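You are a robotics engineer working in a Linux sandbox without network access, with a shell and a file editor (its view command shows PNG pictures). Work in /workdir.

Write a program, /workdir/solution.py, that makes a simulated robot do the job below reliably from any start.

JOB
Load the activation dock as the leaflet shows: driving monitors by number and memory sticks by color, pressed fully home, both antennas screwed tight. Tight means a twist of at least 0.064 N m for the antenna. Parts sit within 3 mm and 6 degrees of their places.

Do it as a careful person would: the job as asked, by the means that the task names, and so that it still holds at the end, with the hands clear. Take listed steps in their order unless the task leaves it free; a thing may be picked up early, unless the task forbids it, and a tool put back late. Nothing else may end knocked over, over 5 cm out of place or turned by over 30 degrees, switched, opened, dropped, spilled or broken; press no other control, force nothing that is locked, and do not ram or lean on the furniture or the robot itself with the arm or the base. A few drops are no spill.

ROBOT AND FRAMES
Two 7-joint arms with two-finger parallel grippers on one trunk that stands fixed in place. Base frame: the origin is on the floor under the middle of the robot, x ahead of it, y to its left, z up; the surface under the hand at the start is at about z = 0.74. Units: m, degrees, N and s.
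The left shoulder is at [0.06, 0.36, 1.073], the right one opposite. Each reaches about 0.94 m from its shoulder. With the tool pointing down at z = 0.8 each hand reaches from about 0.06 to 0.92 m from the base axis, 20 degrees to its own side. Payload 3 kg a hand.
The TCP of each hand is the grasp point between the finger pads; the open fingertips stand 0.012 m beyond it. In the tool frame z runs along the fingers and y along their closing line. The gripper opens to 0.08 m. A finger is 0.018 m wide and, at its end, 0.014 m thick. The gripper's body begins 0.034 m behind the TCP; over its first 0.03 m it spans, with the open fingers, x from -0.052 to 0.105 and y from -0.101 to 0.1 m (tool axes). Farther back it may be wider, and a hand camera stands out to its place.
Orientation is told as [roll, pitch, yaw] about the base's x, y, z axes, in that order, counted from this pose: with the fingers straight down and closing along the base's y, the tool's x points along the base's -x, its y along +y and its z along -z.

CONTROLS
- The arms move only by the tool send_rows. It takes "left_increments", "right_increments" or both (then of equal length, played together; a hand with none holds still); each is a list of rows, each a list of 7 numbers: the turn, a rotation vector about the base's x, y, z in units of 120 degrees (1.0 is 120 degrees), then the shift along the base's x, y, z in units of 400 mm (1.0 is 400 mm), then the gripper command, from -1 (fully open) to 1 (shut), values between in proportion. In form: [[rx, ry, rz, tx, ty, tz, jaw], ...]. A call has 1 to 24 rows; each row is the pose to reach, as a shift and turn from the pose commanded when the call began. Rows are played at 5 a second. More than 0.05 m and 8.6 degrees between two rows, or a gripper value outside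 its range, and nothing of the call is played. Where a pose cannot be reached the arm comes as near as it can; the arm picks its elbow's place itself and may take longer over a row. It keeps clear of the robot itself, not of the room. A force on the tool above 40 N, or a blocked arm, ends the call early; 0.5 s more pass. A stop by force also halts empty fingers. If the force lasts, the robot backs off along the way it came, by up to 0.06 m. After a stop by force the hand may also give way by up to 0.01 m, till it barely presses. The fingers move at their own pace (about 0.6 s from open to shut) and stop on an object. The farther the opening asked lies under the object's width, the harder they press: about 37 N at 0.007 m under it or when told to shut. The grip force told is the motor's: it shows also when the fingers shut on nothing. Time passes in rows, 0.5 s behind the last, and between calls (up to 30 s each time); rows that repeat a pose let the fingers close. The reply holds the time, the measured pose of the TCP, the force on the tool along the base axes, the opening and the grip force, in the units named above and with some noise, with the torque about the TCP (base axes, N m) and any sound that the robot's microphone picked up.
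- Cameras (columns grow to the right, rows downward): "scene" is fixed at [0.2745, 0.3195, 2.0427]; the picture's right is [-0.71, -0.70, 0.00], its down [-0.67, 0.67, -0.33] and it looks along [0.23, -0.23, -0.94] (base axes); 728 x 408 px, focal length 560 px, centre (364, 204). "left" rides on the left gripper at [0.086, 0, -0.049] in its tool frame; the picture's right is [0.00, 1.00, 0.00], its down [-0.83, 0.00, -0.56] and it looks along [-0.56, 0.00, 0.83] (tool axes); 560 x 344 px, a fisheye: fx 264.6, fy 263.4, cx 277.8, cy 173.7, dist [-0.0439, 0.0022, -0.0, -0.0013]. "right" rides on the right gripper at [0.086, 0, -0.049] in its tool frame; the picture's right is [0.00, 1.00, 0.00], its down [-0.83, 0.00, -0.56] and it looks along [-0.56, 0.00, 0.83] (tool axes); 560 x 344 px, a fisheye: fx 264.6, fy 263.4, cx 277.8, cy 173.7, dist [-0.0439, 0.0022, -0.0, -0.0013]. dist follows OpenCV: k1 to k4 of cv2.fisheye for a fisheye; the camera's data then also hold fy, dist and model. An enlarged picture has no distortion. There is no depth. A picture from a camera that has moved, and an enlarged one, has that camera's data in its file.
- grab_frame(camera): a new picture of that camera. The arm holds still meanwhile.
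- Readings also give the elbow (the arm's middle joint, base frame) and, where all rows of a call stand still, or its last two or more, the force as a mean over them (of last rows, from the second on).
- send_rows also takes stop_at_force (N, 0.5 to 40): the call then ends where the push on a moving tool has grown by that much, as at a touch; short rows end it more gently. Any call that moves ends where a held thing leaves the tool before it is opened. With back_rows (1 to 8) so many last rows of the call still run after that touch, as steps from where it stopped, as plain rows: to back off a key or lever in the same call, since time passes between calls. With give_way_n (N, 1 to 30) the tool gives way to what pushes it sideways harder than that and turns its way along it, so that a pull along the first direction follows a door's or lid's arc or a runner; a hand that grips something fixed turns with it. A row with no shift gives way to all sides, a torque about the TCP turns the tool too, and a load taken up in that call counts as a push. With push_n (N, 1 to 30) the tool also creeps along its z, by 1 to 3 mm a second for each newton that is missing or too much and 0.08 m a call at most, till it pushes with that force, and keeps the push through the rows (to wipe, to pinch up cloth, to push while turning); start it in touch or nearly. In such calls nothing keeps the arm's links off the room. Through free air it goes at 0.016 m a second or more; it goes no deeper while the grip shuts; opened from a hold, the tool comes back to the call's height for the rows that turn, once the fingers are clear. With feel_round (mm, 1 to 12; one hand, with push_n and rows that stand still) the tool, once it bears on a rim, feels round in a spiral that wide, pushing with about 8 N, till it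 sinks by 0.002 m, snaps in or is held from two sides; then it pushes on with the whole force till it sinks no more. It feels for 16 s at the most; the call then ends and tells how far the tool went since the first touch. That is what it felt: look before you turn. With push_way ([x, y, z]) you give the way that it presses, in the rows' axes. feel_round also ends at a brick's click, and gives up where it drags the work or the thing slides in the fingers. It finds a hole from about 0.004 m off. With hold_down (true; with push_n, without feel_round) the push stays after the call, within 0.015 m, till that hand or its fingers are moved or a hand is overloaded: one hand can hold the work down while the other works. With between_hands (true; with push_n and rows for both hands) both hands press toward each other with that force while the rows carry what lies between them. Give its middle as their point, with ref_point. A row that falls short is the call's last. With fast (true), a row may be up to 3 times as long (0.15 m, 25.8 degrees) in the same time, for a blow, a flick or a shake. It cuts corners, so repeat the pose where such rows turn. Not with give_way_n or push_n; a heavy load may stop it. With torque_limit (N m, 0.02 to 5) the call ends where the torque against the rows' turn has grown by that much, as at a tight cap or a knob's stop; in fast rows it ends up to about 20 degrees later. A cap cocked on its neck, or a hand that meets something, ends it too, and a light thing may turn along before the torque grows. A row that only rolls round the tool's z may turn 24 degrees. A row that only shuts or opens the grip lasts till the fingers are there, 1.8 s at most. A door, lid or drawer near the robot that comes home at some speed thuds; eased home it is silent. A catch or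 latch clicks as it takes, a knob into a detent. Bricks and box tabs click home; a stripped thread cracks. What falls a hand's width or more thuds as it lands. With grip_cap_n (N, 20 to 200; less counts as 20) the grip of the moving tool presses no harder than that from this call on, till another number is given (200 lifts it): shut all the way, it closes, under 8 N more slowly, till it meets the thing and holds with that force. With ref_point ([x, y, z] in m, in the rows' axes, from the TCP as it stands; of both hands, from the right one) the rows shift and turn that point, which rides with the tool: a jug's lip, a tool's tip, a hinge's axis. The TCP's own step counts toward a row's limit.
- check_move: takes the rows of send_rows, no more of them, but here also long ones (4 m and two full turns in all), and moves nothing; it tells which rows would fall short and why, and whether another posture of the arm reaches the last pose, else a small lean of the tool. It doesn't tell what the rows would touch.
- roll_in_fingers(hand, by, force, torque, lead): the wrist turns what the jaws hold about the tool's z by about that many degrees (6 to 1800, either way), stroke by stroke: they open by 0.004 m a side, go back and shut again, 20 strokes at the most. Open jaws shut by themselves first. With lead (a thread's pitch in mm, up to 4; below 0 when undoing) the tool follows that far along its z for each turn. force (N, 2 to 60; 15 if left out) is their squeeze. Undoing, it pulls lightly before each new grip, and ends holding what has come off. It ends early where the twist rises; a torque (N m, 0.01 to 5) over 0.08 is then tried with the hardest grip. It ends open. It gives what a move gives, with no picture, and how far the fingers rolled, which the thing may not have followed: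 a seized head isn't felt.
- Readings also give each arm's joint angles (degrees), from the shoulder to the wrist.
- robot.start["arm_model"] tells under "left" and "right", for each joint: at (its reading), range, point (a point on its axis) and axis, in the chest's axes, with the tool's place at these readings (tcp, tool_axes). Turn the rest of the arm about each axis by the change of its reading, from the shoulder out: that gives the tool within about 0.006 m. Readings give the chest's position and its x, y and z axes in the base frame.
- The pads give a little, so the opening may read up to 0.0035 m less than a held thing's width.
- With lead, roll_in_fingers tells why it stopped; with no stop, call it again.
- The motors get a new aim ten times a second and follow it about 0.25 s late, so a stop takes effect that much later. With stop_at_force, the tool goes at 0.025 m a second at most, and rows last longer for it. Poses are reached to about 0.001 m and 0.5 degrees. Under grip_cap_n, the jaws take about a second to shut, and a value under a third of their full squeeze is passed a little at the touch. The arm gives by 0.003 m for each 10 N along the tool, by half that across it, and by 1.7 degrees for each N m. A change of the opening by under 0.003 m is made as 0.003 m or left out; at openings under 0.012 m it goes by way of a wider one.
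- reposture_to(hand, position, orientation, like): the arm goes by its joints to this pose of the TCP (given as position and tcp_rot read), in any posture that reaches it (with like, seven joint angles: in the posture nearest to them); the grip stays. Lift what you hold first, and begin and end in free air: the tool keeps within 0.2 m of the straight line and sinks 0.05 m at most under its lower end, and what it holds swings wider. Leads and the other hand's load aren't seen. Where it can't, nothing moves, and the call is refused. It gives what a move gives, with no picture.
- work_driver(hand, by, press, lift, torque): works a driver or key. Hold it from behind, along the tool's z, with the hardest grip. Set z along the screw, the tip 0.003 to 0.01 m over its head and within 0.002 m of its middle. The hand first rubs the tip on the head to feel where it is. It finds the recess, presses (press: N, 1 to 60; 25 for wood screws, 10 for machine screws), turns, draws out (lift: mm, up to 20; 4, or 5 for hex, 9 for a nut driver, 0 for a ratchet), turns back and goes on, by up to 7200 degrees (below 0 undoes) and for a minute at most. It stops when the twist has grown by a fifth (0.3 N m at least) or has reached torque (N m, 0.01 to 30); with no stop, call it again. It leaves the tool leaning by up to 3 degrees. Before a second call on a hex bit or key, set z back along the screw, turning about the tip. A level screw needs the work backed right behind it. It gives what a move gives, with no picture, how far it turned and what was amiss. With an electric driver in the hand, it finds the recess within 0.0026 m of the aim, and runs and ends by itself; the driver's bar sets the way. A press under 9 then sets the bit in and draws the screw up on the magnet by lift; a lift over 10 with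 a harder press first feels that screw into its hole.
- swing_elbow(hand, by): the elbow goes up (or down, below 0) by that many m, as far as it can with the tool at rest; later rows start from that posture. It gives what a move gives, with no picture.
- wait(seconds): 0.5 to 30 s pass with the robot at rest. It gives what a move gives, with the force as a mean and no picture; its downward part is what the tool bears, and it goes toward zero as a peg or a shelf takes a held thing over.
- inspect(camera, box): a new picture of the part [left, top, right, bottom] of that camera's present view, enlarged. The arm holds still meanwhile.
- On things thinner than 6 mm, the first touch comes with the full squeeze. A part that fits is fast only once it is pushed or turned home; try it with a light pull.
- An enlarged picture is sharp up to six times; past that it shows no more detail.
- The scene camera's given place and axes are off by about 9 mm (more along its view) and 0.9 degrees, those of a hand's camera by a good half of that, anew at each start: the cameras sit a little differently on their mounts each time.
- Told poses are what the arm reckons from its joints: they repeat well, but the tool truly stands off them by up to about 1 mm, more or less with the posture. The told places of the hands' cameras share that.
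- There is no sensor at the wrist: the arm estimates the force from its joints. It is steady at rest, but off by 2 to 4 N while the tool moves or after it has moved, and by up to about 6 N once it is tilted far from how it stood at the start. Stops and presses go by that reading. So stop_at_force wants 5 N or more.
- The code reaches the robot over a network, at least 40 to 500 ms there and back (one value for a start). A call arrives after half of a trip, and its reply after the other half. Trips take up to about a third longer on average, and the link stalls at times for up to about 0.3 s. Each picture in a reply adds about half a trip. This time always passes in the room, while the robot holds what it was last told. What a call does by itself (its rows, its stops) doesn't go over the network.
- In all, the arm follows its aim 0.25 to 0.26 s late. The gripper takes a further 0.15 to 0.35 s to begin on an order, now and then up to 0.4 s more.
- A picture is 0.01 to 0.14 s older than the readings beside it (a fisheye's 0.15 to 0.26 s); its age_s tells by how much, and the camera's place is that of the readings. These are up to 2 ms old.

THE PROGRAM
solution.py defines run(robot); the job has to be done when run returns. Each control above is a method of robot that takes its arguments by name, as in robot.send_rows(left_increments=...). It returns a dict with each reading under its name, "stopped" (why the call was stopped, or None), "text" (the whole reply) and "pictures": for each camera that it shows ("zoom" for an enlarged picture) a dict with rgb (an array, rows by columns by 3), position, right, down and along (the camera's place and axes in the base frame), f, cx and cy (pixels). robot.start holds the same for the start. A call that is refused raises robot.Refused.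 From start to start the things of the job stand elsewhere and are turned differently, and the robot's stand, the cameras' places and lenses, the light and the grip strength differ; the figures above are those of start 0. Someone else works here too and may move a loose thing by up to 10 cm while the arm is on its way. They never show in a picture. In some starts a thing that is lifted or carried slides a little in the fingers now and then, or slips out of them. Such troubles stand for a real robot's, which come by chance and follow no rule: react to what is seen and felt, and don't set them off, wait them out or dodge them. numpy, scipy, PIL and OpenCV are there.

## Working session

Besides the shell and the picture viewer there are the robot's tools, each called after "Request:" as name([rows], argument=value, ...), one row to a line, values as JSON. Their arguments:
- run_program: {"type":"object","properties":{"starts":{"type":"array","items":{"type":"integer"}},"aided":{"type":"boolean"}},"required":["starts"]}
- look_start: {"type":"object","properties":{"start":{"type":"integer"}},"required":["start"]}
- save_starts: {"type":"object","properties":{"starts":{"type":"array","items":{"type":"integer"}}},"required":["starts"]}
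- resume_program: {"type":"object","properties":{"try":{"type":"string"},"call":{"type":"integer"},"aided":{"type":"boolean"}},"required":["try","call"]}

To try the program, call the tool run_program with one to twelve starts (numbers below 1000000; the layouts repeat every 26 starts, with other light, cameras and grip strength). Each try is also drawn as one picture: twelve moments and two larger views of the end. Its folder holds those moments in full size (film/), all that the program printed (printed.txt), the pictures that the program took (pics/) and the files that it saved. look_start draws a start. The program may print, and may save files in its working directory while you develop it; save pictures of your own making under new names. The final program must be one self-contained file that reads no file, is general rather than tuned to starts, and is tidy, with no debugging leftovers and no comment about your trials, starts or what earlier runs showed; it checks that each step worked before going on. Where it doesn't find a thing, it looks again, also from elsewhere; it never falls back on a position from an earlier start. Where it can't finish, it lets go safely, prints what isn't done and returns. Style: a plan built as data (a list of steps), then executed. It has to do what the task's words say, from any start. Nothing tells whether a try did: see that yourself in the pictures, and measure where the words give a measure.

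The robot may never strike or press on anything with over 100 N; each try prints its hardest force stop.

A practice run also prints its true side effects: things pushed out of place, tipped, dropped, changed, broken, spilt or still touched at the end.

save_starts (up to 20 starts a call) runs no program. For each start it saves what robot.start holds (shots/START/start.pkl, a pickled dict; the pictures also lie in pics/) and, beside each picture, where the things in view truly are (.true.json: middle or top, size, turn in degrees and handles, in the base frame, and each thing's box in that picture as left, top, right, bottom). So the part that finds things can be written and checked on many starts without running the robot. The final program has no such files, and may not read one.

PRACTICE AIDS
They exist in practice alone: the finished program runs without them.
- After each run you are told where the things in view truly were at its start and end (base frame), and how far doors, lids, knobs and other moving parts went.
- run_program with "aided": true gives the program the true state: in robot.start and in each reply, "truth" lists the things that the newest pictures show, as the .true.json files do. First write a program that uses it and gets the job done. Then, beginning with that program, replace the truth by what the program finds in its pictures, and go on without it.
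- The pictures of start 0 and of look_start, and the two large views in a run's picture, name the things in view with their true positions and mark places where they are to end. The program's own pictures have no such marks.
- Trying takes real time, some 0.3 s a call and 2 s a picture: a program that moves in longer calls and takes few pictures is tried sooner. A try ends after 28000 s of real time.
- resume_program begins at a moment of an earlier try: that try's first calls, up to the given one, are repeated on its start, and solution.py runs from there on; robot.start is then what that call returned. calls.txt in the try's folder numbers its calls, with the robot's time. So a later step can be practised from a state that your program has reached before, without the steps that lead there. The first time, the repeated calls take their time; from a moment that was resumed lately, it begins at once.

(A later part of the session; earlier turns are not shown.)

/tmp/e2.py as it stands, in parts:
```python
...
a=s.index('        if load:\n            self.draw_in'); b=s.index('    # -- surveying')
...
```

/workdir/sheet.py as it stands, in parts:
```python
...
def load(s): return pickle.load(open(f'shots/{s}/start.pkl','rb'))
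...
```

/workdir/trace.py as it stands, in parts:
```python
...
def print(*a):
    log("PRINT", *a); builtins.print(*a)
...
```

Request:
run_program(starts=[186,187,188,189,190,191,192,193,194,195,196,197])

```text
start 186: the program ran to its end; ended at 1525 s after 632 calls; force stops 0; side effects: none; picture: runs/040_start186/film.png
truly, at the start (base frame, m): driving monitor middle [0.498, -0.025, 0.752], turned 76.0 degrees; driving monitor middle [0.773, 0.146, 0.752], turned -104.0 degrees; driving monitor middle [0.752, -0.123, 0.752], turned -108.0 degrees; driving monitor middle [0.448, 0.136, 0.752], turned -45.0 degrees; driving monitor middle [0.621, 0.208, 0.76], turned 1.0 degrees; driving monitor middle [0.578, -0.192, 0.768], turned -98.0 degrees; memory stick middle [0.535, -0.241, 0.773], turned -98.0 degrees; memory stick middle [0.596, 0.322, 0.773], turned -86.0 degrees; antenna middle [0.605, -0.251, 0.778], turned -98.0 degrees; antenna middle [0.666, 0.327, 0.778], turned -86.0 degrees; plug-in holder middle [0.575, -0.213, 0.75], turned -98.0 degrees; display sign middle [0.51, -0.445, 0.76], turned -96.0 degrees; plug-in holder middle [0.634, 0.292, 0.75], turned -86.0 degrees; umbrella canopy middle [0.66, -0.43, 0.768], turned -90.0 degrees; leaflet middle [0.925, 0.064, 0.873], turned -93.0 degrees
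truly, at the end (base frame, m): driving monitor middle [0.666, 0.115, 0.782], turned -90.0 degrees; driving monitor middle [0.666, 0.045, 0.782], turned -90.0 degrees; driving monitor middle [0.666, -0.025, 0.782], turned -90.0 degrees; driving monitor middle [0.6, 0.115, 0.782], turned -90.0 degrees; driving monitor middle [0.6, 0.045, 0.782], turned -90.0 degrees; driving monitor middle [0.6, -0.025, 0.782], turned -90.0 degrees; memory stick middle [0.6, 0.173, 0.787], turned -90.0 degrees; memory stick middle [0.6, -0.083, 0.787], turned -90.0 degrees; antenna middle [0.676, -0.083, 0.807], turned -83.0 degrees; antenna middle [0.676, 0.173, 0.807], turned -90.0 degrees; display sign middle [0.51, -0.445, 0.76], turned -96.0 degrees; foot ring middle [0.47, -0.585, 0.745], turned -90.0 degrees; umbrella canopy middle [0.66, -0.43, 0.768], turned -90.0 degrees; display base middle [0.62, -0.645, 0.759], turned -90.0 degrees; plug-in holder middle [0.634, 0.292, 0.75], turned -86.0 degrees; plug-in holder middle [0.575, -0.213, 0.75], turned -98.0 degrees
The dock is loaded.

start 187: the program ran to its end; ended at 1390 s after 588 calls; force stops 0; side effects: none; picture: runs/040_start187/film.png
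truly, at the start (base frame, m): driving monitor middle [0.484, -0.14, 0.752], turned 87.0 degrees; driving monitor middle [0.714, 0.273, 0.768], turned 64.0 degrees; driving monitor middle [0.75, -0.094, 0.752], turned -85.0 degrees; driving monitor middle [0.516, 0.336, 0.752], turned 83.0 degrees; driving monitor middle [0.655, 0.301, 0.768], turned -116.0 degrees; driving monitor middle [0.638, -0.094, 0.768], turned -86.0 degrees; memory stick middle [0.607, -0.152, 0.773], turned -86.0 degrees; memory stick middle [0.648, 0.366, 0.773], turned -116.0 degrees; antenna middle [0.677, -0.147, 0.778], turned -86.0 degrees; antenna middle [0.711, 0.335, 0.778], turned -116.0 degrees; umbrella canopy middle [0.66, -0.38, 0.768], turned -90.0 degrees; plug-in holder middle [0.665, 0.321, 0.75], turned -116.0 degrees; display sign middle [0.51, -0.395, 0.76], turned -96.0 degrees; plug-in holder middle [0.639, -0.116, 0.75], turned -86.0 degrees; leaflet middle [0.895, 0.077, 0.873], turned -87.0 degrees; foot ring middle [0.47, -0.535, 0.745], turned -90.0 degrees
truly, at the end (base frame, m): driving monitor middle [0.666, 0.165, 0.782], turned -90.0 degrees; driving monitor middle [0.666, 0.095, 0.782], turned -90.0 degrees; driving monitor middle [0.666, 0.025, 0.782], turned -90.0 degrees; driving monitor middle [0.6, 0.165, 0.782], turned -90.0 degrees; driving monitor middle [0.6, 0.095, 0.782], turned -90.0 degrees; driving monitor middle [0.6, 0.025, 0.782], turned -90.0 degrees; memory stick middle [0.6, 0.223, 0.787], turned -90.0 degrees; memory stick middle [0.6, -0.033, 0.787], turned -90.0 degrees; antenna middle [0.676, -0.033, 0.807], turned -64.0 degrees; antenna middle [0.676, 0.223, 0.807], turned -115.0 degrees; foot ring middle [0.47, -0.535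, 0.745], turned -90.0 degrees; display sign middle [0.51, -0.395, 0.76], turned -96.0 degrees; display base middle [0.62, -0.595, 0.759], turned -90.0 degrees; umbrella canopy middle [0.66, -0.38, 0.768], turned -90.0 degrees; plug-in holder middle [0.665, 0.321, 0.75], turned -116.0 degrees; display house middle [0.58, -0.77, 0.763], turned -75.0 degrees
The dock is loaded.

start 188: the program ran to its end; ended at 1292 s after 580 calls; force stops 0; side effects: none; picture: runs/040_start188/film.png
truly, at the start (base frame, m): driving monitor middle [0.471, -0.105, 0.752], turned -76.0 degrees; driving monitor middle [0.797, 0.201, 0.752], turned -143.0 degrees; driving monitor middle [0.677, -0.126, 0.76], turned 0.0 degrees; driving monitor middle [0.501, 0.097, 0.752], turned 164.0 degrees; driving monitor middle [0.606, 0.275, 0.768], turned -96.0 degrees; driving monitor middle [0.607, -0.213, 0.768], turned -95.0 degrees; memory stick middle [0.567, -0.265, 0.773], turned -95.0 degrees; memory stick middle [0.577, 0.334, 0.773], turned -96.0 degrees; antenna middle [0.637, -0.27, 0.778], turned -95.0 degrees; antenna middle [0.647, 0.326, 0.778], turned -96.0 degrees; plug-in holder middle [0.605, -0.235, 0.75], turned -95.0 degrees; umbrella canopy middle [0.66, -0.43, 0.768], turned -90.0 degrees; display sign middle [0.51, -0.445, 0.76], turned -96.0 degrees; plug-in holder middle [0.609, 0.297, 0.75], turned -96.0 degrees
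truly, at the end (base frame, m): driving monitor middle [0.666, 0.115, 0.782], turned -90.0 degrees; driving monitor middle [0.666, 0.045, 0.782], turned -90.0 degrees; driving monitor middle [0.666, -0.025, 0.782], turned -90.0 degrees; driving monitor middle [0.6, 0.115, 0.782], turned -90.0 degrees; driving monitor middle [0.6, 0.045, 0.782], turned -90.0 degrees; driving monitor middle [0.6, -0.025, 0.782], turned -90.0 degrees; memory stick middle [0.6, 0.173, 0.787], turned -90.0 degrees; memory stick middle [0.6, -0.083, 0.787], turned -90.0 degrees; antenna middle [0.676, -0.083, 0.807], turned -81.0 degrees; antenna middle [0.676, 0.173, 0.807], turned -107.0 degrees; display sign middle [0.51, -0.445, 0.76], turned -96.0 degrees; foot ring middle [0.47, -0.585, 0.745], turned -90.0 degrees; umbrella canopy middle [0.66, -0.43, 0.768], turned -90.0 degrees; display base middle [0.62, -0.645, 0.759], turned -90.0 degrees; plug-in holder middle [0.609, 0.297, 0.75], turned -96.0 degrees; plug-in holder middle [0.605, -0.235, 0.75], turned -95.0 degrees
the monitor 4 has moved
the monitor 4 is not where it was
The dock is loaded.

start 189: the program ran to its end; ended at 1660 s after 681 calls; force stops 0; side effects: none; picture: runs/040_start189/film.png
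truly, at the start (base frame, m): driving monitor middle [0.619, 0.007, 0.752], turned 45.0 degrees; driving monitor middle [0.899, 0.272, 0.752], turned 172.0 degrees; driving monitor middle [0.861, -0.113, 0.752], turned 14.0 degrees; driving monitor middle [0.554, 0.137, 0.752], turned -5.0 degrees; driving monitor middle [0.691, 0.27, 0.768], turned -93.0 degrees; driving monitor middle [0.693, -0.2, 0.768], turned -106.0 degrees; memory stick middle [0.644, -0.244, 0.773], turned -106.0 degrees; memory stick middle [0.66, 0.327, 0.773], turned -93.0 degrees; antenna middle [0.712, -0.263, 0.778], turned -106.0 degrees; antenna middle [0.73, 0.323, 0.778], turned -93.0 degrees; plug-in holder middle [0.693, 0.292, 0.75], turned -93.0 degrees; display sign middle [0.61, -0.445, 0.76], turned -96.0 degrees; plug-in holder middle [0.687, -0.222, 0.75], turned -106.0 degrees; umbrella canopy middle [0.76, -0.43, 0.768], turned -90.0 degrees; foot ring middle [0.57, -0.585, 0.745], turned -90.0 degrees
truly, at the end (base frame, m): driving monitor middle [0.766, 0.115, 0.782], turned -90.0 degrees; driving monitor middle [0.766, 0.045, 0.782], turned -90.0 degrees; driving monitor middle [0.766, -0.025, 0.782], turned -90.0 degrees; driving monitor middle [0.7, 0.115, 0.782], turned -90.0 degrees; driving monitor middle [0.7, 0.045, 0.782], turned -90.0 degrees; driving monitor middle [0.7, -0.025, 0.782], turned -90.0 degrees; memory stick middle [0.7, 0.173, 0.787], turned -90.0 degrees; memory stick middle [0.7, -0.083, 0.787], turned -90.0 degrees; antenna middle [0.776, -0.083, 0.807], turned -78.0 degrees; antenna middle [0.776, 0.173, 0.807], turned -100.0 degrees; foot ring middle [0.57, -0.585, 0.745], turned -90.0 degrees; display sign middle [0.61, -0.445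, 0.76], turned -96.0 degrees; display base middle [0.72, -0.645, 0.759], turned -90.0 degrees; umbrella canopy middle [0.76, -0.43, 0.768], turned -90.0 degrees; plug-in holder middle [0.693, 0.292, 0.75], turned -94.0 degrees
a part slipped out of the left hand
The dock is loaded.

start 190: the program ran to its end; ended at 1939 s after 841 calls; force stops 0; side effects: none; picture: runs/040_start190/film.png
truly, at the start (base frame, m): driving monitor middle [0.521, 0.04, 0.752], turned -142.0 degrees; driving monitor middle [0.774, 0.346, 0.752], turned 78.0 degrees; driving monitor middle [0.807, 0.043, 0.752], turned 25.0 degrees; driving monitor middle [0.526, 0.165, 0.752], turned -99.0 degrees; driving monitor middle [0.626, 0.306, 0.768], turned -85.0 degrees; driving monitor middle [0.68, -0.118, 0.768], turned -88.0 degrees; memory stick middle [0.647, -0.174, 0.773], turned -88.0 degrees; memory stick middle [0.587, 0.358, 0.773], turned -85.0 degrees; antenna middle [0.717, -0.172, 0.778], turned -88.0 degrees; antenna middle [0.656, 0.363, 0.778], turned -85.0 degrees; plug-in holder middle [0.624, 0.328, 0.75], turned -85.0 degrees; display sign middle [0.56, -0.395, 0.76], turned -96.0 degrees; umbrella canopy middle [0.71, -0.38, 0.768], turned -90.0 degrees; plug-in holder middle [0.681, -0.14, 0.75], turned -88.0 degrees; foot ring middle [0.52, -0.535, 0.745], turned -90.0 degrees
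truly, at the end (base frame, m): driving monitor middle [0.716, 0.165, 0.782], turned -90.0 degrees; driving monitor middle [0.716, 0.095, 0.782], turned -90.0 degrees; driving monitor middle [0.716, 0.025, 0.782], turned -90.0 degrees; driving monitor middle [0.65, 0.165, 0.782], turned -90.0 degrees; driving monitor middle [0.65, 0.095, 0.782], turned -90.0 degrees; driving monitor middle [0.65, 0.025, 0.782], turned -90.0 degrees; memory stick middle [0.65, 0.223, 0.787], turned -90.0 degrees; memory stick middle [0.65, -0.033, 0.787], turned -90.0 degrees; antenna middle [0.726, -0.033, 0.807], turned -63.0 degrees; antenna middle [0.726, 0.223, 0.807], turned -97.0 degrees; foot ring middle [0.52, -0.535, 0.745], turned -90.0 degrees; display sign middle [0.56, -0.395, 0.76], turned -96.0 degrees; plug-in holder middle [0.624, 0.328, 0.75], turned -85.0 degrees; display base middle [0.67, -0.595, 0.759], turned -90.0 degrees; umbrella canopy middle [0.71, -0.38, 0.768], turned -90.0 degrees; display car middle [0.54, -0.805, 0.755], turned -82.0 degrees
a part slipped out of the right hand
a part slipped out of the right hand
a part slipped out of the right hand
a part slipped out of the right hand
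The dock is loaded.

start 191: the program ran to its end; ended at 1406 s after 685 calls; force stops 0; side effects: none; picture: runs/040_start191/film.png
truly, at the start (base frame, m): driving monitor middle [0.549, 0.048, 0.752], turned -33.0 degrees; driving monitor middle [0.839, 0.299, 0.768], turned 82.0 degrees; driving monitor middle [0.724, -0.134, 0.768], turned -90.0 degrees; driving monitor middle [0.538, 0.152, 0.752], turned 22.0 degrees; driving monitor middle [0.774, 0.309, 0.768], turned -98.0 degrees; driving monitor middle [0.659, -0.133, 0.768], turned -91.0 degrees; memory stick middle [0.624, -0.188, 0.773], turned -91.0 degrees; memory stick middle [0.748, 0.368, 0.773], turned -98.0 degrees; antenna middle [0.694, -0.189, 0.778], turned -91.0 degrees; antenna middle [0.817, 0.358, 0.778], turned -98.0 degrees; plug-in holder middle [0.659, -0.155, 0.75], turned -91.0 degrees; display sign middle [0.61, -0.395, 0.76], turned -96.0 degrees; plug-in holder middle [0.778, 0.331, 0.75], turned -98.0 degrees; umbrella canopy middle [0.76, -0.38, 0.768], turned -90.0 degrees; foot ring middle [0.57, -0.535, 0.745], turned -90.0 degrees
truly, at the end (base frame, m): driving monitor middle [0.766, 0.165, 0.782], turned -90.0 degrees; driving monitor middle [0.766, 0.095, 0.782], turned -90.0 degrees; driving monitor middle [0.766, 0.025, 0.782], turned -90.0 degrees; driving monitor middle [0.7, 0.165, 0.782], turned -90.0 degrees; driving monitor middle [0.7, 0.095, 0.782], turned -90.0 degrees; driving monitor middle [0.7, 0.025, 0.782], turned -90.0 degrees; memory stick middle [0.7, 0.223, 0.787], turned -90.0 degrees; memory stick middle [0.7, -0.033, 0.787], turned -90.0 degrees; antenna middle [0.776, -0.033, 0.807], turned -48.0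 degrees; antenna middle [0.776, 0.223, 0.807], turned -95.0 degrees; foot ring middle [0.57, -0.535, 0.745], turned -90.0 degrees; display sign middle [0.61, -0.395, 0.76], turned -96.0 degrees; display base middle [0.72, -0.595, 0.759], turned -90.0 degrees; display car middle [0.59, -0.805, 0.755], turned -82.0 degrees; umbrella canopy middle [0.76, -0.38, 0.768], turned -90.0 degrees
The dock is loaded.

start 192: the program ran to its end; ended at 1440 s after 629 calls; force stops 0; side effects: none; picture: runs/040_start192/film.png
truly, at the start (base frame, m): driving monitor middle [0.556, -0.054, 0.752], turned 38.0 degrees; driving monitor middle [0.862, 0.224, 0.752], turned 112.0 degrees; driving monitor middle [0.836, -0.211, 0.752], turned -92.0 degrees; driving monitor middle [0.582, 0.269, 0.752], turned 74.0 degrees; driving monitor middle [0.71, 0.21, 0.768], turned -90.0 degrees; driving monitor middle [0.63, -0.248, 0.768], turned -85.0 degrees; memory stick middle [0.601, -0.306, 0.773], turned -85.0 degrees; memory stick middle [0.675, 0.265, 0.773], turned -90.0 degrees; antenna middle [0.67, -0.299, 0.778], turned -85.0 degrees; antenna middle [0.745, 0.265, 0.778], turned -90.0 degrees; plug-in holder middle [0.71, 0.232, 0.75], turned -90.0 degrees; plug-in holder middle [0.633, -0.27, 0.75], turned -85.0 degrees; display sign middle [0.61, -0.495, 0.76], turned -96.0 degrees; umbrella canopy middle [0.76, -0.48, 0.768], turned -90.0 degrees
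truly, at the end (base frame, m): driving monitor middle [0.766, 0.065, 0.782], turned -90.0 degrees; driving monitor middle [0.766, -0.005, 0.782], turned -90.0 degrees; driving monitor middle [0.766, -0.075, 0.782], turned -90.0 degrees; driving monitor middle [0.7, 0.065, 0.782], turned -90.0 degrees; driving monitor middle [0.7, -0.005, 0.782], turned -90.0 degrees; driving monitor middle [0.7, -0.075, 0.782], turned -90.0 degrees; memory stick middle [0.7, 0.123, 0.787], turned -90.0 degrees; memory stick middle [0.7, -0.133, 0.787], turned -90.0 degrees; antenna middle [0.776, -0.133, 0.807], turned -80.0 degrees; antenna middle [0.776, 0.123, 0.807], turned -89.0 degrees; display sign middle [0.61, -0.495, 0.76], turned -96.0 degrees; foot ring middle [0.57, -0.635, 0.745], turned -90.0 degrees; plug-in holder middle [0.632, -0.27, 0.75], turned -85.0 degrees; umbrella canopy middle [0.76, -0.48, 0.768], turned -90.0 degrees; display base middle [0.72, -0.695, 0.759], turned -90.0 degrees
The dock is loaded.

start 193: the program ran to its end; ended at 1621 s after 681 calls; force stops 0; side effects: none; picture: runs/040_start193/film.png
truly, at the start (base frame, m): driving monitor middle [0.585, -0.005, 0.752], turned -75.0 degrees; driving monitor middle [0.707, 0.272, 0.768], turned 89.0 degrees; driving monitor middle [0.817, -0.167, 0.752], turned 87.0 degrees; driving monitor middle [0.5, 0.195, 0.752], turned 68.0 degrees; driving monitor middle [0.647, 0.212, 0.76], turned -172.0 degrees; driving monitor middle [0.602, -0.204, 0.768], turned -75.0 degrees; memory stick middle [0.582, -0.266, 0.773], turned -75.0 degrees; memory stick middle [0.608, 0.329, 0.773], turned -91.0 degrees; antenna middle [0.65, -0.248, 0.778], turned -75.0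 degrees; antenna middle [0.678, 0.327, 0.778], turned -91.0 degrees; display sign middle [0.56, -0.445, 0.76], turned -96.0 degrees; plug-in holder middle [0.643, 0.295, 0.75], turned -91.0 degrees; plug-in holder middle [0.607, -0.225, 0.75], turned -75.0 degrees; umbrella canopy middle [0.71, -0.43, 0.768], turned -90.0 degrees; foot ring middle [0.52, -0.585, 0.745], turned -90.0 degrees
truly, at the end (base frame, m): driving monitor middle [0.716, 0.115, 0.782], turned -90.0 degrees; driving monitor middle [0.716, 0.045, 0.782], turned -90.0 degrees; driving monitor middle [0.716, -0.025, 0.782], turned -90.0 degrees; driving monitor middle [0.65, 0.115, 0.782], turned -90.0 degrees; driving monitor middle [0.65, 0.045, 0.782], turned -90.0 degrees; driving monitor middle [0.65, -0.025, 0.782], turned -90.0 degrees; memory stick middle [0.65, 0.172, 0.787], turned -90.0 degrees; memory stick middle [0.65, -0.083, 0.787], turned -90.0 degrees; antenna middle [0.726, -0.083, 0.807], turned -54.0 degrees; antenna middle [0.726, 0.173, 0.807], turned -103.0 degrees; display sign middle [0.56, -0.445, 0.76], turned -96.0 degrees; foot ring middle [0.52, -0.585, 0.745], turned -90.0 degrees; umbrella canopy middle [0.71, -0.43, 0.768], turned -90.0 degrees; display base middle [0.67, -0.645, 0.759], turned -90.0 degrees; plug-in holder middle [0.642, 0.295, 0.75], turned -91.0 degrees; plug-in holder middle [0.607, -0.225, 0.75], turned -75.0 degrees
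a part slipped out of the left hand
The dock is loaded.

start 194: the program ran to its end; ended at 2348 s after 1160 calls; force stops 0; side effects: none; picture: runs/040_start194/film.png
truly, at the start (base frame, m): driving monitor middle [0.606, 0.046, 0.752], turned -21.0 degrees; driving monitor middle [0.897, 0.367, 0.752], turned 154.0 degrees; driving monitor middle [0.821, -0.055, 0.768], turned -98.0 degrees; driving monitor middle [0.613, 0.251, 0.752], turned 46.0 degrees; driving monitor middle [0.697, 0.372, 0.768], turned -83.0 degrees; driving monitor middle [0.757, -0.046, 0.768], turned -98.0 degrees; memory stick middle [0.714, -0.095, 0.773], turned -98.0 degrees; memory stick middle [0.656, 0.422, 0.773], turned -83.0 degrees; antenna middle [0.784, -0.105, 0.778], turned -98.0 degrees; antenna middle [0.725, 0.431, 0.778], turned -83.0 degrees; plug-in holder middle [0.694, 0.394, 0.75], turned -83.0 degrees; display sign middle [0.66, -0.345, 0.76], turned -96.0 degrees; plug-in holder middle [0.754, -0.068, 0.75], turned -98.0 degrees; umbrella canopy middle [0.81, -0.33, 0.768], turned -90.0 degrees; foot ring middle [0.62, -0.485, 0.745], turned -90.0 degrees
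truly, at the end (base frame, m): driving monitor middle [0.816, 0.215, 0.782], turned -90.0 degrees; driving monitor middle [0.816, 0.145, 0.782], turned -90.0 degrees; driving monitor middle [0.816, 0.075, 0.782], turned -89.0 degrees; driving monitor middle [0.75, 0.215, 0.782], turned -90.0 degrees; driving monitor middle [0.75, 0.145, 0.782], turned -90.0 degrees; driving monitor middle [0.75, 0.075, 0.782], turned -90.0 degrees; memory stick middle [0.75, 0.273, 0.787], turned -90.0 degrees; memory stick middle [0.75, 0.017, 0.787], turned -90.0 degrees; antenna middle [0.826, 0.017, 0.807], turned -142.0 degrees; antenna middle [0.826, 0.273, 0.807], turned -126.0 degrees; foot ring middle [0.62, -0.485, 0.745], turned -90.0 degrees; display sign middle [0.66, -0.345, 0.76], turned -96.0 degrees; plug-in holder middle [0.694, 0.394, 0.75], turned -83.0 degrees; display car middle [0.64, -0.755, 0.755], turned -82.0 degrees; display base middle [0.77, -0.545, 0.759], turned -90.0 degrees
a part slipped out of the right hand
the monitor 3 has moved
a part slipped out of the left hand
The dock is loaded.

start 195: the program ran to its end; ended at 1295 s after 540 calls; force stops 0; side effects: none; picture: runs/040_start195/film.png
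truly, at the start (base frame, m): driving monitor middle [0.491, -0.202, 0.752], turned -15.0 degrees; driving monitor middle [0.812, 0.23, 0.752], turned -44.0 degrees; driving monitor middle [0.749, -0.285, 0.768], turned -109.0 degrees; driving monitor middle [0.477, 0.102, 0.76], turned -8.0 degrees; driving monitor middle [0.6, 0.232, 0.768], turned -93.0 degrees; driving monitor middle [0.688, -0.264, 0.768], turned -109.0 degrees; memory stick middle [0.636, -0.304, 0.773], turned -109.0 degrees; memory stick middle [0.568, 0.289, 0.773], turned -93.0 degrees; antenna middle [0.702, -0.327, 0.778], turned -109.0 degrees; antenna middle [0.638, 0.285, 0.778], turned -93.0 degrees; display sign middle [0.51, -0.495, 0.76], turned -96.0 degrees; plug-in holder middle [0.602, 0.254, 0.75], turned -93.0 degrees; umbrella canopy middle [0.66, -0.48, 0.768], turned -90.0 degrees; foot ring middle [0.47, -0.635, 0.745], turned -90.0 degrees; plug-in holder middle [0.68, -0.284, 0.75], turned -109.0 degrees; display base middle [0.62, -0.695, 0.759], turned -90.0 degrees
truly, at the end (base frame, m): driving monitor middle [0.666, 0.065, 0.782], turned -90.0 degrees; driving monitor middle [0.666, -0.005, 0.782], turned -90.0 degrees; driving monitor middle [0.666, -0.075, 0.782], turned -90.0 degrees; driving monitor middle [0.6, 0.065, 0.782], turned -90.0 degrees; driving monitor middle [0.6, -0.005, 0.782], turned -90.0 degrees; driving monitor middle [0.6, -0.075, 0.782], turned -90.0 degrees; memory stick middle [0.6, 0.123, 0.787], turned -90.0 degrees; memory stick middle [0.6, -0.133, 0.787], turned -90.0 degrees; antenna middle [0.676, -0.133, 0.807], turned -92.0 degrees; antenna middle [0.676, 0.123, 0.807], turned -97.0 degrees; display sign middle [0.51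, -0.495, 0.76], turned -96.0 degrees; foot ring middle [0.47, -0.635, 0.745], turned -90.0 degrees; umbrella canopy middle [0.66, -0.48, 0.768], turned -90.0 degrees; display base middle [0.62, -0.695, 0.759], turned -90.0 degrees; plug-in holder middle [0.602, 0.254, 0.75], turned -93.0 degrees; plug-in holder middle [0.68, -0.284, 0.75], turned -109.0 degrees
The dock is loaded.

start 196: the program ran to its end; ended at 1337 s after 614 calls; force stops 0; side effects: none; picture: runs/040_start196/film.png
truly, at the start (base frame, m): driving monitor middle [0.567, -0.213, 0.752], turned 179.0 degrees; driving monitor middle [0.79, 0.1, 0.752], turned 150.0 degrees; driving monitor middle [0.807, -0.267, 0.752], turned -128.0 degrees; driving monitor middle [0.531, 0.068, 0.752], turned 146.0 degrees; driving monitor middle [0.66, 0.16, 0.768], turned -90.0 degrees; driving monitor middle [0.66, -0.27, 0.768], turned -90.0 degrees; memory stick middle [0.625, -0.325, 0.773], turned -90.0 degrees; memory stick middle [0.625, 0.215, 0.773], turned -90.0 degrees; antenna middle [0.695, -0.325, 0.778], turned -90.0 degrees; antenna middle [0.695, 0.215, 0.778], turned -90.0 degrees; plug-in holder middle [0.66, 0.182, 0.75], turned -90.0 degrees; display sign middle [0.56, -0.545, 0.76], turned -96.0 degrees; plug-in holder middle [0.66, -0.292, 0.75], turned -90.0 degrees; umbrella canopy middle [0.71, -0.53, 0.768], turned -90.0 degrees; foot ring middle [0.52, -0.685, 0.745], turned -90.0 degrees
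truly, at the end (base frame, m): driving monitor middle [0.716, 0.015, 0.782], turned -90.0 degrees; driving monitor middle [0.716, -0.055, 0.782], turned -90.0 degrees; driving monitor middle [0.716, -0.125, 0.782], turned -90.0 degrees; driving monitor middle [0.65, 0.015, 0.782], turned -90.0 degrees; driving monitor middle [0.65, -0.055, 0.782], turned -90.0 degrees; driving monitor middle [0.65, -0.125, 0.782], turned -90.0 degrees; memory stick middle [0.65, 0.073, 0.787], turned -90.0 degrees; memory stick middle [0.65, -0.183, 0.787], turned -90.0 degrees; antenna middle [0.726, -0.183, 0.807], turned -69.0 degrees; antenna middle [0.726, 0.073, 0.807], turned -93.0 degrees; display sign middle [0.56, -0.545, 0.76], turned -96.0 degrees; foot ring middle [0.52, -0.685, 0.745], turned -90.0 degrees; umbrella canopy middle [0.71, -0.53, 0.768], turned -90.0 degrees; plug-in holder middle [0.66, -0.292, 0.75], turned -90.0 degrees; display base middle [0.67, -0.745, 0.759], turned -90.0 degrees
The dock is loaded.

start 197: the program ran to its end; ended at 1862 s after 842 calls; force stops 0; side effects: none; picture: runs/040_start197/film.png
truly, at the start (base frame, m): driving monitor middle [0.437, -0.078, 0.752], turned -167.0 degrees; driving monitor middle [0.796, 0.239, 0.752], turned 8.0 degrees; driving monitor middle [0.714, -0.184, 0.768], turned -97.0 degrees; driving monitor middle [0.439, 0.15, 0.752], turned 105.0 degrees; driving monitor middle [0.61, 0.26, 0.768], turned -90.0 degrees; driving monitor middle [0.649, -0.177, 0.768], turned -97.0 degrees; memory stick middle [0.608, -0.228, 0.773], turned -97.0 degrees; memory stick middle [0.575, 0.315, 0.773], turned -90.0 degrees; antenna middle [0.678, -0.235, 0.778], turned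 -97.0 degrees; antenna middle [0.645, 0.315, 0.778], turned -90.0 degrees; plug-in holder middle [0.61, 0.282, 0.75], turned -90.0 degrees; umbrella canopy middle [0.66, -0.43, 0.768], turned -90.0 degrees; display sign middle [0.51, -0.445, 0.76], turned -96.0 degrees; plug-in holder middle [0.647, -0.199, 0.75], turned -97.0 degrees; foot ring middle [0.47, -0.585, 0.745], turned -90.0 degrees; display base middle [0.62, -0.645, 0.759], turned -90.0 degrees
truly, at the end (base frame, m): driving monitor middle [0.666, 0.115, 0.782], turned -90.0 degrees; driving monitor middle [0.666, 0.045, 0.782], turned -90.0 degrees; driving monitor middle [0.666, -0.025, 0.782], turned -90.0 degrees; driving monitor middle [0.6, 0.115, 0.782], turned -90.0 degrees; driving monitor middle [0.6, 0.045, 0.782], turned -90.0 degrees; driving monitor middle [0.6, -0.025, 0.782], turned -90.0 degrees; memory stick middle [0.6, 0.173, 0.787], turned -90.0 degrees; memory stick middle [0.6, -0.083, 0.787], turned -90.0 degrees; antenna middle [0.676, -0.083, 0.807], turned -69.0 degrees; antenna middle [0.676, 0.173, 0.807], turned -95.0 degrees; display sign middle [0.51, -0.445, 0.76], turned -96.0 degrees; foot ring middle [0.47, -0.585, 0.745], turned -90.0 degrees; umbrella canopy middle [0.66, -0.43, 0.768], turned -90.0 degrees; display base middle [0.62, -0.645, 0.759], turned -90.0 degrees; plug-in holder middle [0.61, 0.282, 0.75], turned -90.0 degrees; display house middle [0.58, -0.82, 0.763], turned -75.0 degrees
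the monitor 2 has moved
the monitor 2 is not where it was
a part slipped out of the right hand
a part slipped out of the left hand
a part slipped out of the left hand
a part slipped out of the right hand
The dock is loaded.
```

```bash
cd /workdir; cat > t68.py <<'E'
import sys, cv2, numpy as np
run, lo, hi = sys.argv[1], int(sys.argv[2]), int(sys.argv[3])
import glob
tiles=[]
for s in range(lo,hi+1):
    fs=sorted(glob.glob(f"runs/{run}_start{s}/film/*"))
    if s==lo: print(fs)
    im=cv2.imread(f"runs/{run}_start{s}/film.png")[620:980,0:640].copy()
    cv2.putText(im,str(s),(5,30),0,1,(255,255,255),2)
    tiles.append(im)
rows=[np.hstack(tiles[i:i+3]) for i in range(0,len(tiles),3)]
cv2.imwrite("v/a.png",np.vstack(rows))
E
python t68.py 040 186 197; head -5 runs/040_start190/calls.txt; ls runs/040_start190/pics | head
```

```text
['runs/040_start186/film/00_0s.png', 'runs/040_start186/film/01_33s.png', 'runs/040_start186/film/02_89s.png', 'runs/040_start186/film/03_165s.png', 'runs/040_start186/film/04_238s.png', 'runs/040_start186/film/05_369s.png', 'runs/040_start186/film/06_456s.png', 'runs/040_start186/film/07_642s.png', 'runs/040_start186/film/08_887s.png', 'runs/040_start186/film/09_1211s.png', 'runs/040_start186/film/10_1367s.png', 'runs/040_start186/film/11_1525s.png']
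1 2.6 s send_rows
2 5.3 s send_rows
3 5.5 s grab_frame
4 7.7 s send_rows
5 8.6 s send_rows
000_left.json
000_left.png
000_right.json
000_right.png
000_scene.json
000_scene.png
004_scene.json
004_scene.png
007_left.json
007_left.png
```

View /workdir/v/a.png

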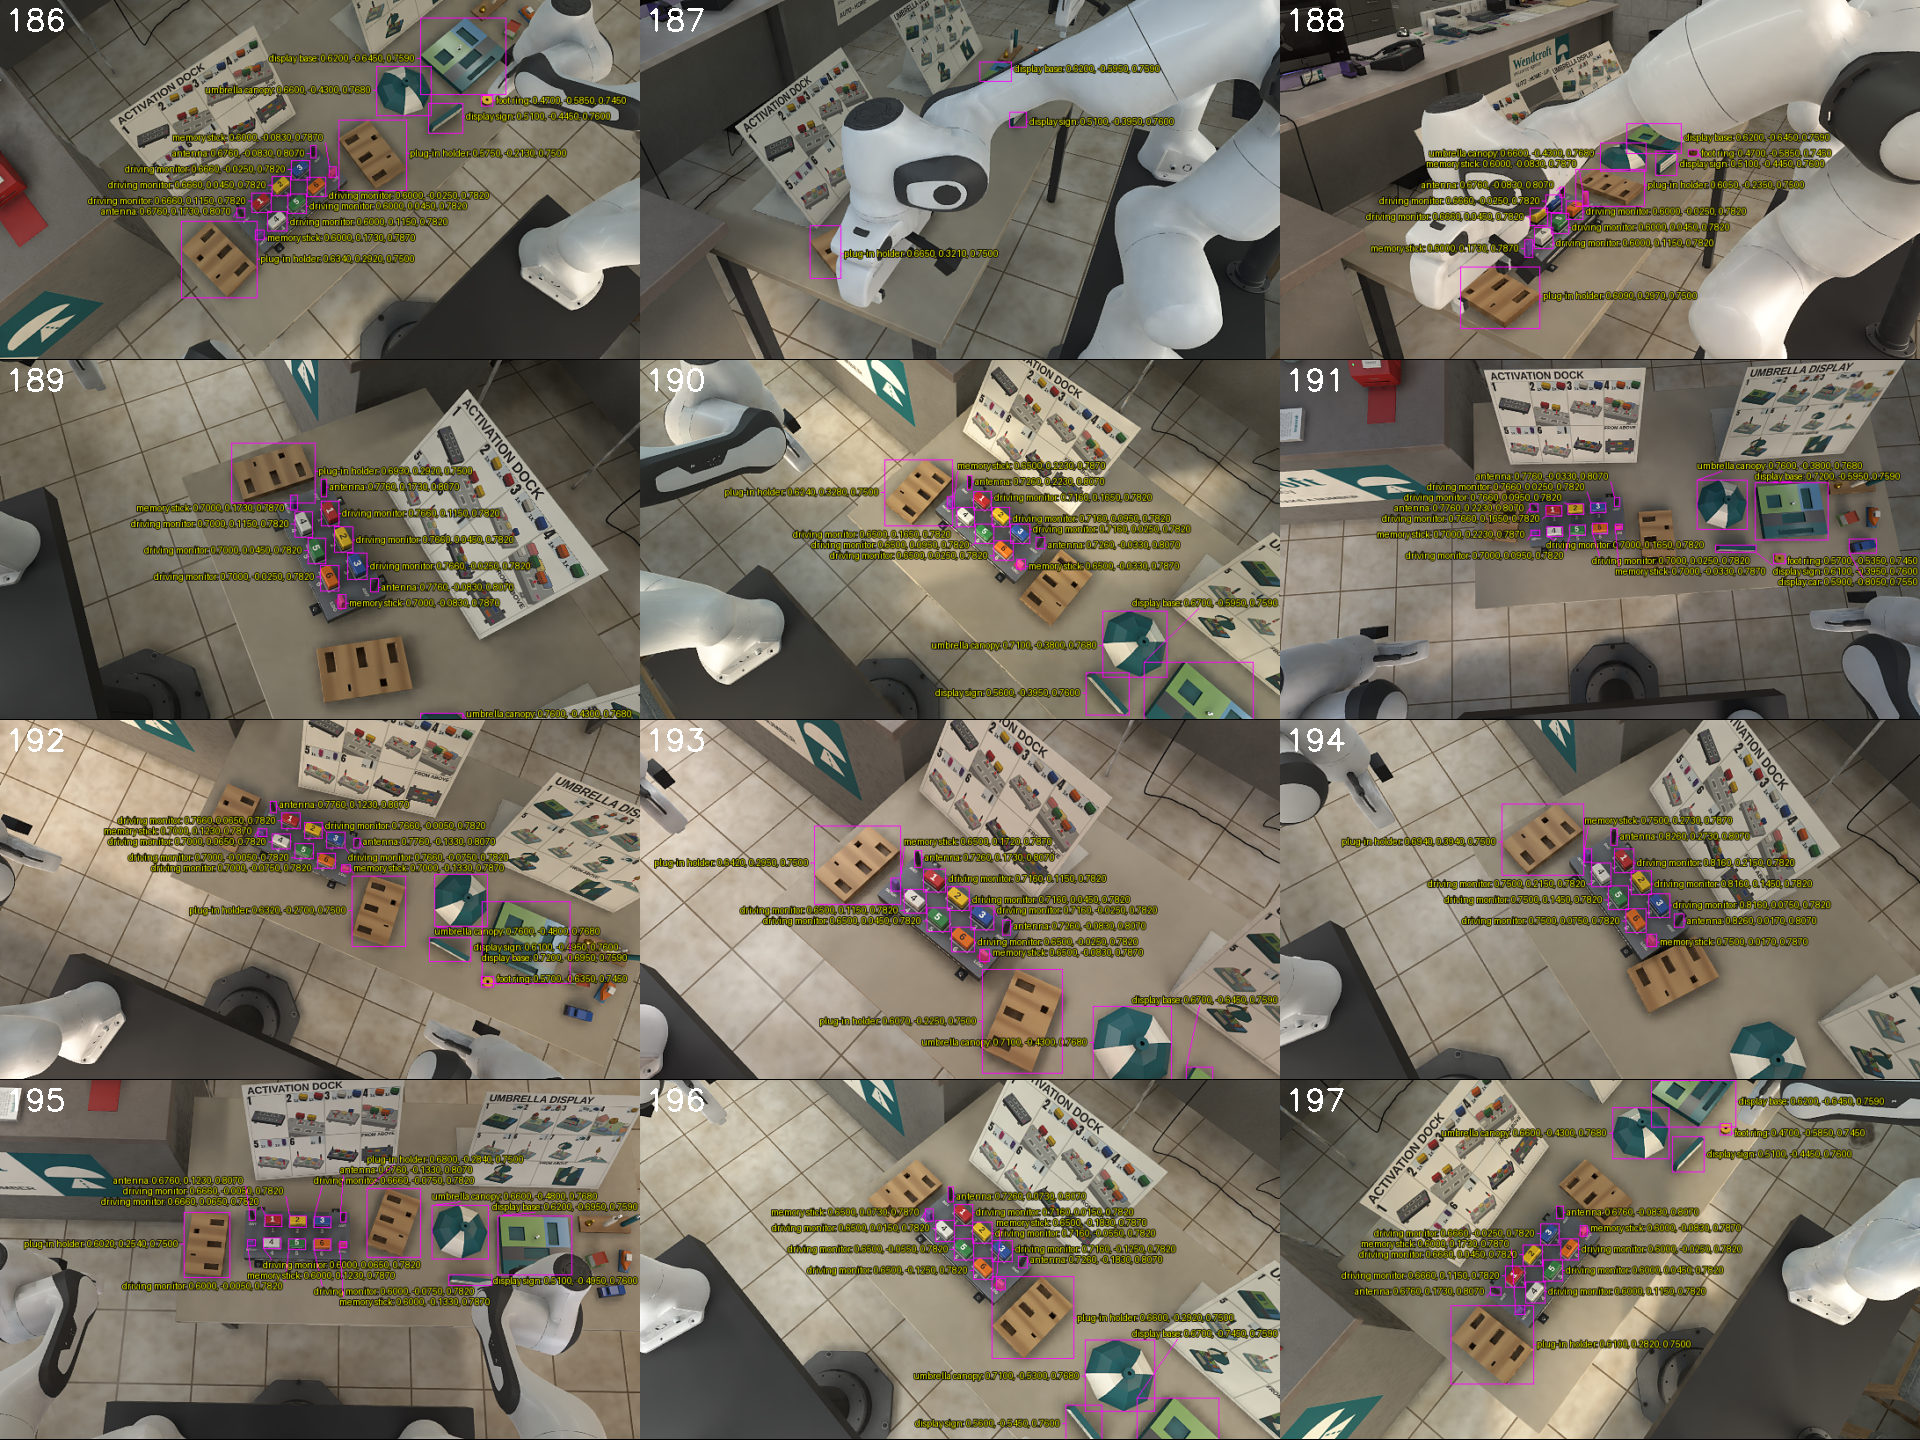

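View /workdir/runs/040_start187/film.png

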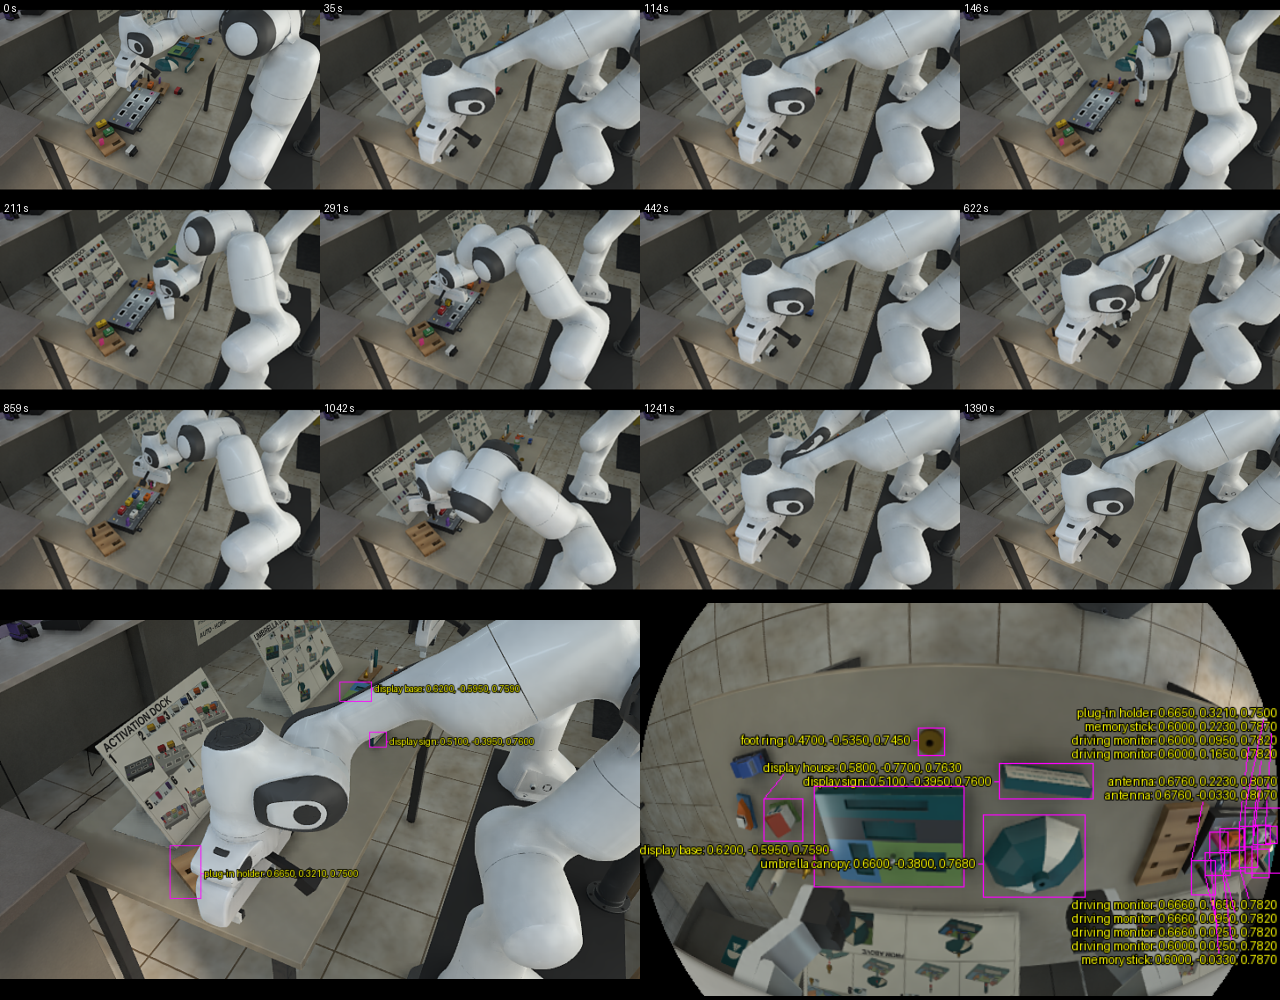

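```bash
cd /workdir; for s in 187 188; do python -c "
import json; d=json.load(open('runs/040_start$s/pics/004_scene.json')); print(d['position'], d['along'])"; tail -4 runs/040_start$s/calls.txt; done; cat pc.py; for s in $(seq 186 197); do echo $s $(grep -c roll_in runs/040_start$s/calls.txt) $(awk '{$1=$2=$3="";print}' runs/040_start$s/calls.txt | sort | uniq -c | tr -s ' \n' ' '); done
```

```text
[0.1317, 0.9136, 1.605] [0.3136, -0.7039, -0.6373]
584 1379.7 s inspect
585 1384.3 s send_rows
586 1384.5 s inspect
587 1389.7 s send_rows
[-0.0068, 0.9083, 1.5206] [0.428, -0.7472, -0.5085]
577 1282.4 s inspect
578 1286.4 s send_rows
579 1286.5 s inspect
580 1291.8 s send_rows
import glob,re,cv2,os,json,numpy as np
def index(run):
    calls=[int(l.split()[0]) for l in open(f'/workdir/runs/{run}/calls.txt') if l.split()[-1] in('inspect','grab_frame')]
    pics=sorted((p for p in glob.glob(f'/workdir/runs/{run}/pics/*.png') if not os.path.basename(p).startswith('000_')),key=lambda p:int(os.path.basename(p).split('_')[0]))
    return dict(zip(calls,pics))
def picture(p,start=None):
    d=json.load(open(p[:-3]+'json')); d['rgb']=cv2.imread(p)[:,:,::-1].copy(); return d
def tile(ims,labels,w=300,h=260,n=4,out='/workdir/v/a.png'):
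    cs=[]
    for im,l in zip(ims,labels):
        s=min(w/im.shape[1],h/im.shape[0]); im=cv2.resize(im,None,fx=s,fy=s,interpolation=cv2.INTER_AREA)[:h,:w]; c=np.zeros((h,w,3),np.uint8); c[:im.shape[0],:im.shape[1]]=im
        cv2.putText(c,l,(4,14),0,0.5,(0,255,0),1); cs.append(c)
    while len(cs)%n: cs.append(np.zeros_like(cs[0]))
    cv2.imwrite(out,np.vstack([np.hstack(cs[i:i+n]) for i in range(0,len(cs),n)]))
186 6 13 grab_frame 123 inspect 29 reposture_to 6 roll_in_fingers 461 send_rows
187 6 14 grab_frame 120 inspect 19 reposture_to 6 roll_in_fingers 428 send_rows
188 6 25 grab_frame 116 inspect 18 reposture_to 6 roll_in_fingers 415 send_rows
189 6 25 grab_frame 129 inspect 23 reposture_to 6 roll_in_fingers 497 send_rows
190 6 61 grab_frame 138 inspect 37 reposture_to 6 roll_in_fingers 599 send_rows
191 3 13 grab_frame 110 inspect 10 reposture_to 3 roll_in_fingers 549 send_rows
192 6 13 grab_frame 125 inspect 16 reposture_to 6 roll_in_fingers 469 send_rows
193 6 25 grab_frame 130 inspect 17 reposture_to 6 roll_in_fingers 503 send_rows
194 3 37 grab_frame 134 inspect 26 reposture_to 3 roll_in_fingers 960 send_rows
195 6 13 grab_frame 111 inspect 20 reposture_to 6 roll_in_fingers 390 send_rows
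196 6 13 grab_frame 123 inspect 25 reposture_to 6 roll_in_fingers 447 send_rows
197 6 73 grab_frame 137 inspect 31 reposture_to 6 roll_in_fingers 595 send_rows
```

```bash
cd /workdir; cat > t69.py <<'E'
import sys
run, lo, hi = sys.argv[1], int(sys.argv[2]), int(sys.argv[3])
for s in range(lo,hi+1):
    L=[l.split() for l in open(f"runs/{run}_start{s}/calls.txt")]
    rolls=[int(l[0]) for l in L if l[-1]=="roll_in_fingers"]
    code="".join({"send_rows":".","inspect":"i","grab_frame":"G","reposture_to":"h","roll_in_fingers":"R"}[l[-1]] for l in L)
    print(s, rolls, len(L)); print("   ", code[rolls[0]-12:])
E
python t69.py 040 186 197; grep -l "twist\|tight" runs/0[0-3]*/printed.txt 2>/dev/null | head -20; ls runs | cut -c1-3 | uniq -c | tr -s ' \n' ' '
```

```text
186 [517, 518, 519, 576, 577, 578] 632
    ...........RRR...h..i.i.i.i.h...i........ii........i.i.h..............RRR...i.i.i.i.i.i.i..h.i.i.i.i.i.i.h.i.i.i.i.i.i.i.i.i.h.
187 [480, 481, 482, 535, 536, 537] 587
    ...........RRR...h..i.i.i.i.h..i.....ii...........i.h.i...........RRR...i.i.i.i.i.h.i.i.i.i.i.i.i.i.i.i.i.i.i.i.ih.i.i.
188 [469, 470, 471, 529, 530, 531] 580
    ...........RRR...h..i.i.i..ih..i.....ii............i.i..h..............RRR...i.i.i.i.i.i.i.i.i.i.i.i.i.i.i.i.i.h.i.i.i.i.i.
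189 [572, 573, 574, 623, 624, 625] 680
    ...........RRR...i.i..i.i.i........ii........i.i.h............RRR...i.i..i.i.i.i.i.i.i.h.i.i.i.i.h.i.i.i.i.i.i..i..i..i.
190 [725, 726, 727, 782, 783, 784] 841
    ...........RRR...h..i.i..i.ih..i......ii...........i.i.h............RRR...i.i..i.h.i.i.i.i.i.i.i.i.i.i.i.h.i.i.i.h.i.i.h.i.i.i..
191 [395, 396, 397] 685
    ...........RRR...i.i.i..i...i.......ii........i.i..h......................................................................................................................................i.i..............................................................i.i..i.i.i.i.i.h.i.i.i.i.i.i.i.i.i.i.i.h.i.i.ih.i..
192 [515, 516, 517, 573, 574, 575] 629
    ...........RRR...i.i..i.h.i.h.i........ii...........i.i.h............RRR...i.i.i.i.i..i.h.i.i.i.i.i.i.i.i.i.i.i.i.i..ih.i..i..
193 [569, 570, 571, 629, 630, 631] 681
    ...........RRR...h..i.i.i.ih..i........ii..........i.i.h...............RRR...i.i.i.i.i.i.i.i.i.i.i.i.i.i.i.i.i.i.i.i.i.h.i..
194 [603, 604, 605] 1160
    ...........RRR...i.i..i.i.h.i........ii............i.ih.h............................................................................................................................................................................................................................................................................................................................................i..i...............................................................................................................................ih.i..i.i.i.i.i..i.i.i.i.i.i.i.i.i.i.i.i.i.i..i..
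195 [422, 423, 424, 483, 484, 485] 540
    ...........RRR...h..i.i.h..i.h.i.i......ii...........i.h.i.h............RRR...i.i.i.i.i.i.i.i.h.i.i.i.i.i.i.i.i.i.h.i.i..i.i.h.i..
196 [505, 506, 507, 561, 562, 563] 614
    ...........RRR...i.i..i.h.i.i........ii..........i.i...............RRR...i.i.i.i.i.i.i.i.h.i.i.i.i.i.i.i.i.i.h.i.i.i.i.i.
197 [716, 717, 718, 780, 781, 782] 842
    ...........RRR...h..i.i.h..i.h.i.i........ii...........i.h.i.h.............RRR...h..i.i.i.h.i.i.i.i.i.i.h.i.i.i.i.h.i.i.i.i.h.i.i.h.i.i.i.
runs/008_start30/printed.txt
runs/008_start4/printed.txt
runs/009_start32/printed.txt
runs/009_start4/printed.txt
runs/012_start5/printed.txt
runs/013_start5/printed.txt
 1 002 1 004 1 005 1 006 1 007 2 008 2 009 1 010 1 011 1 012 1 013 1 014 1 015 1 016 12 017 2 018 1 019 1 020 1 021 12 022 6 023 12 024 2 025 12 026 1 027 1 028 12 029 12 032 12 033 12 034 12 035 12 036 3 037 1 038 1 039 12 040 
```

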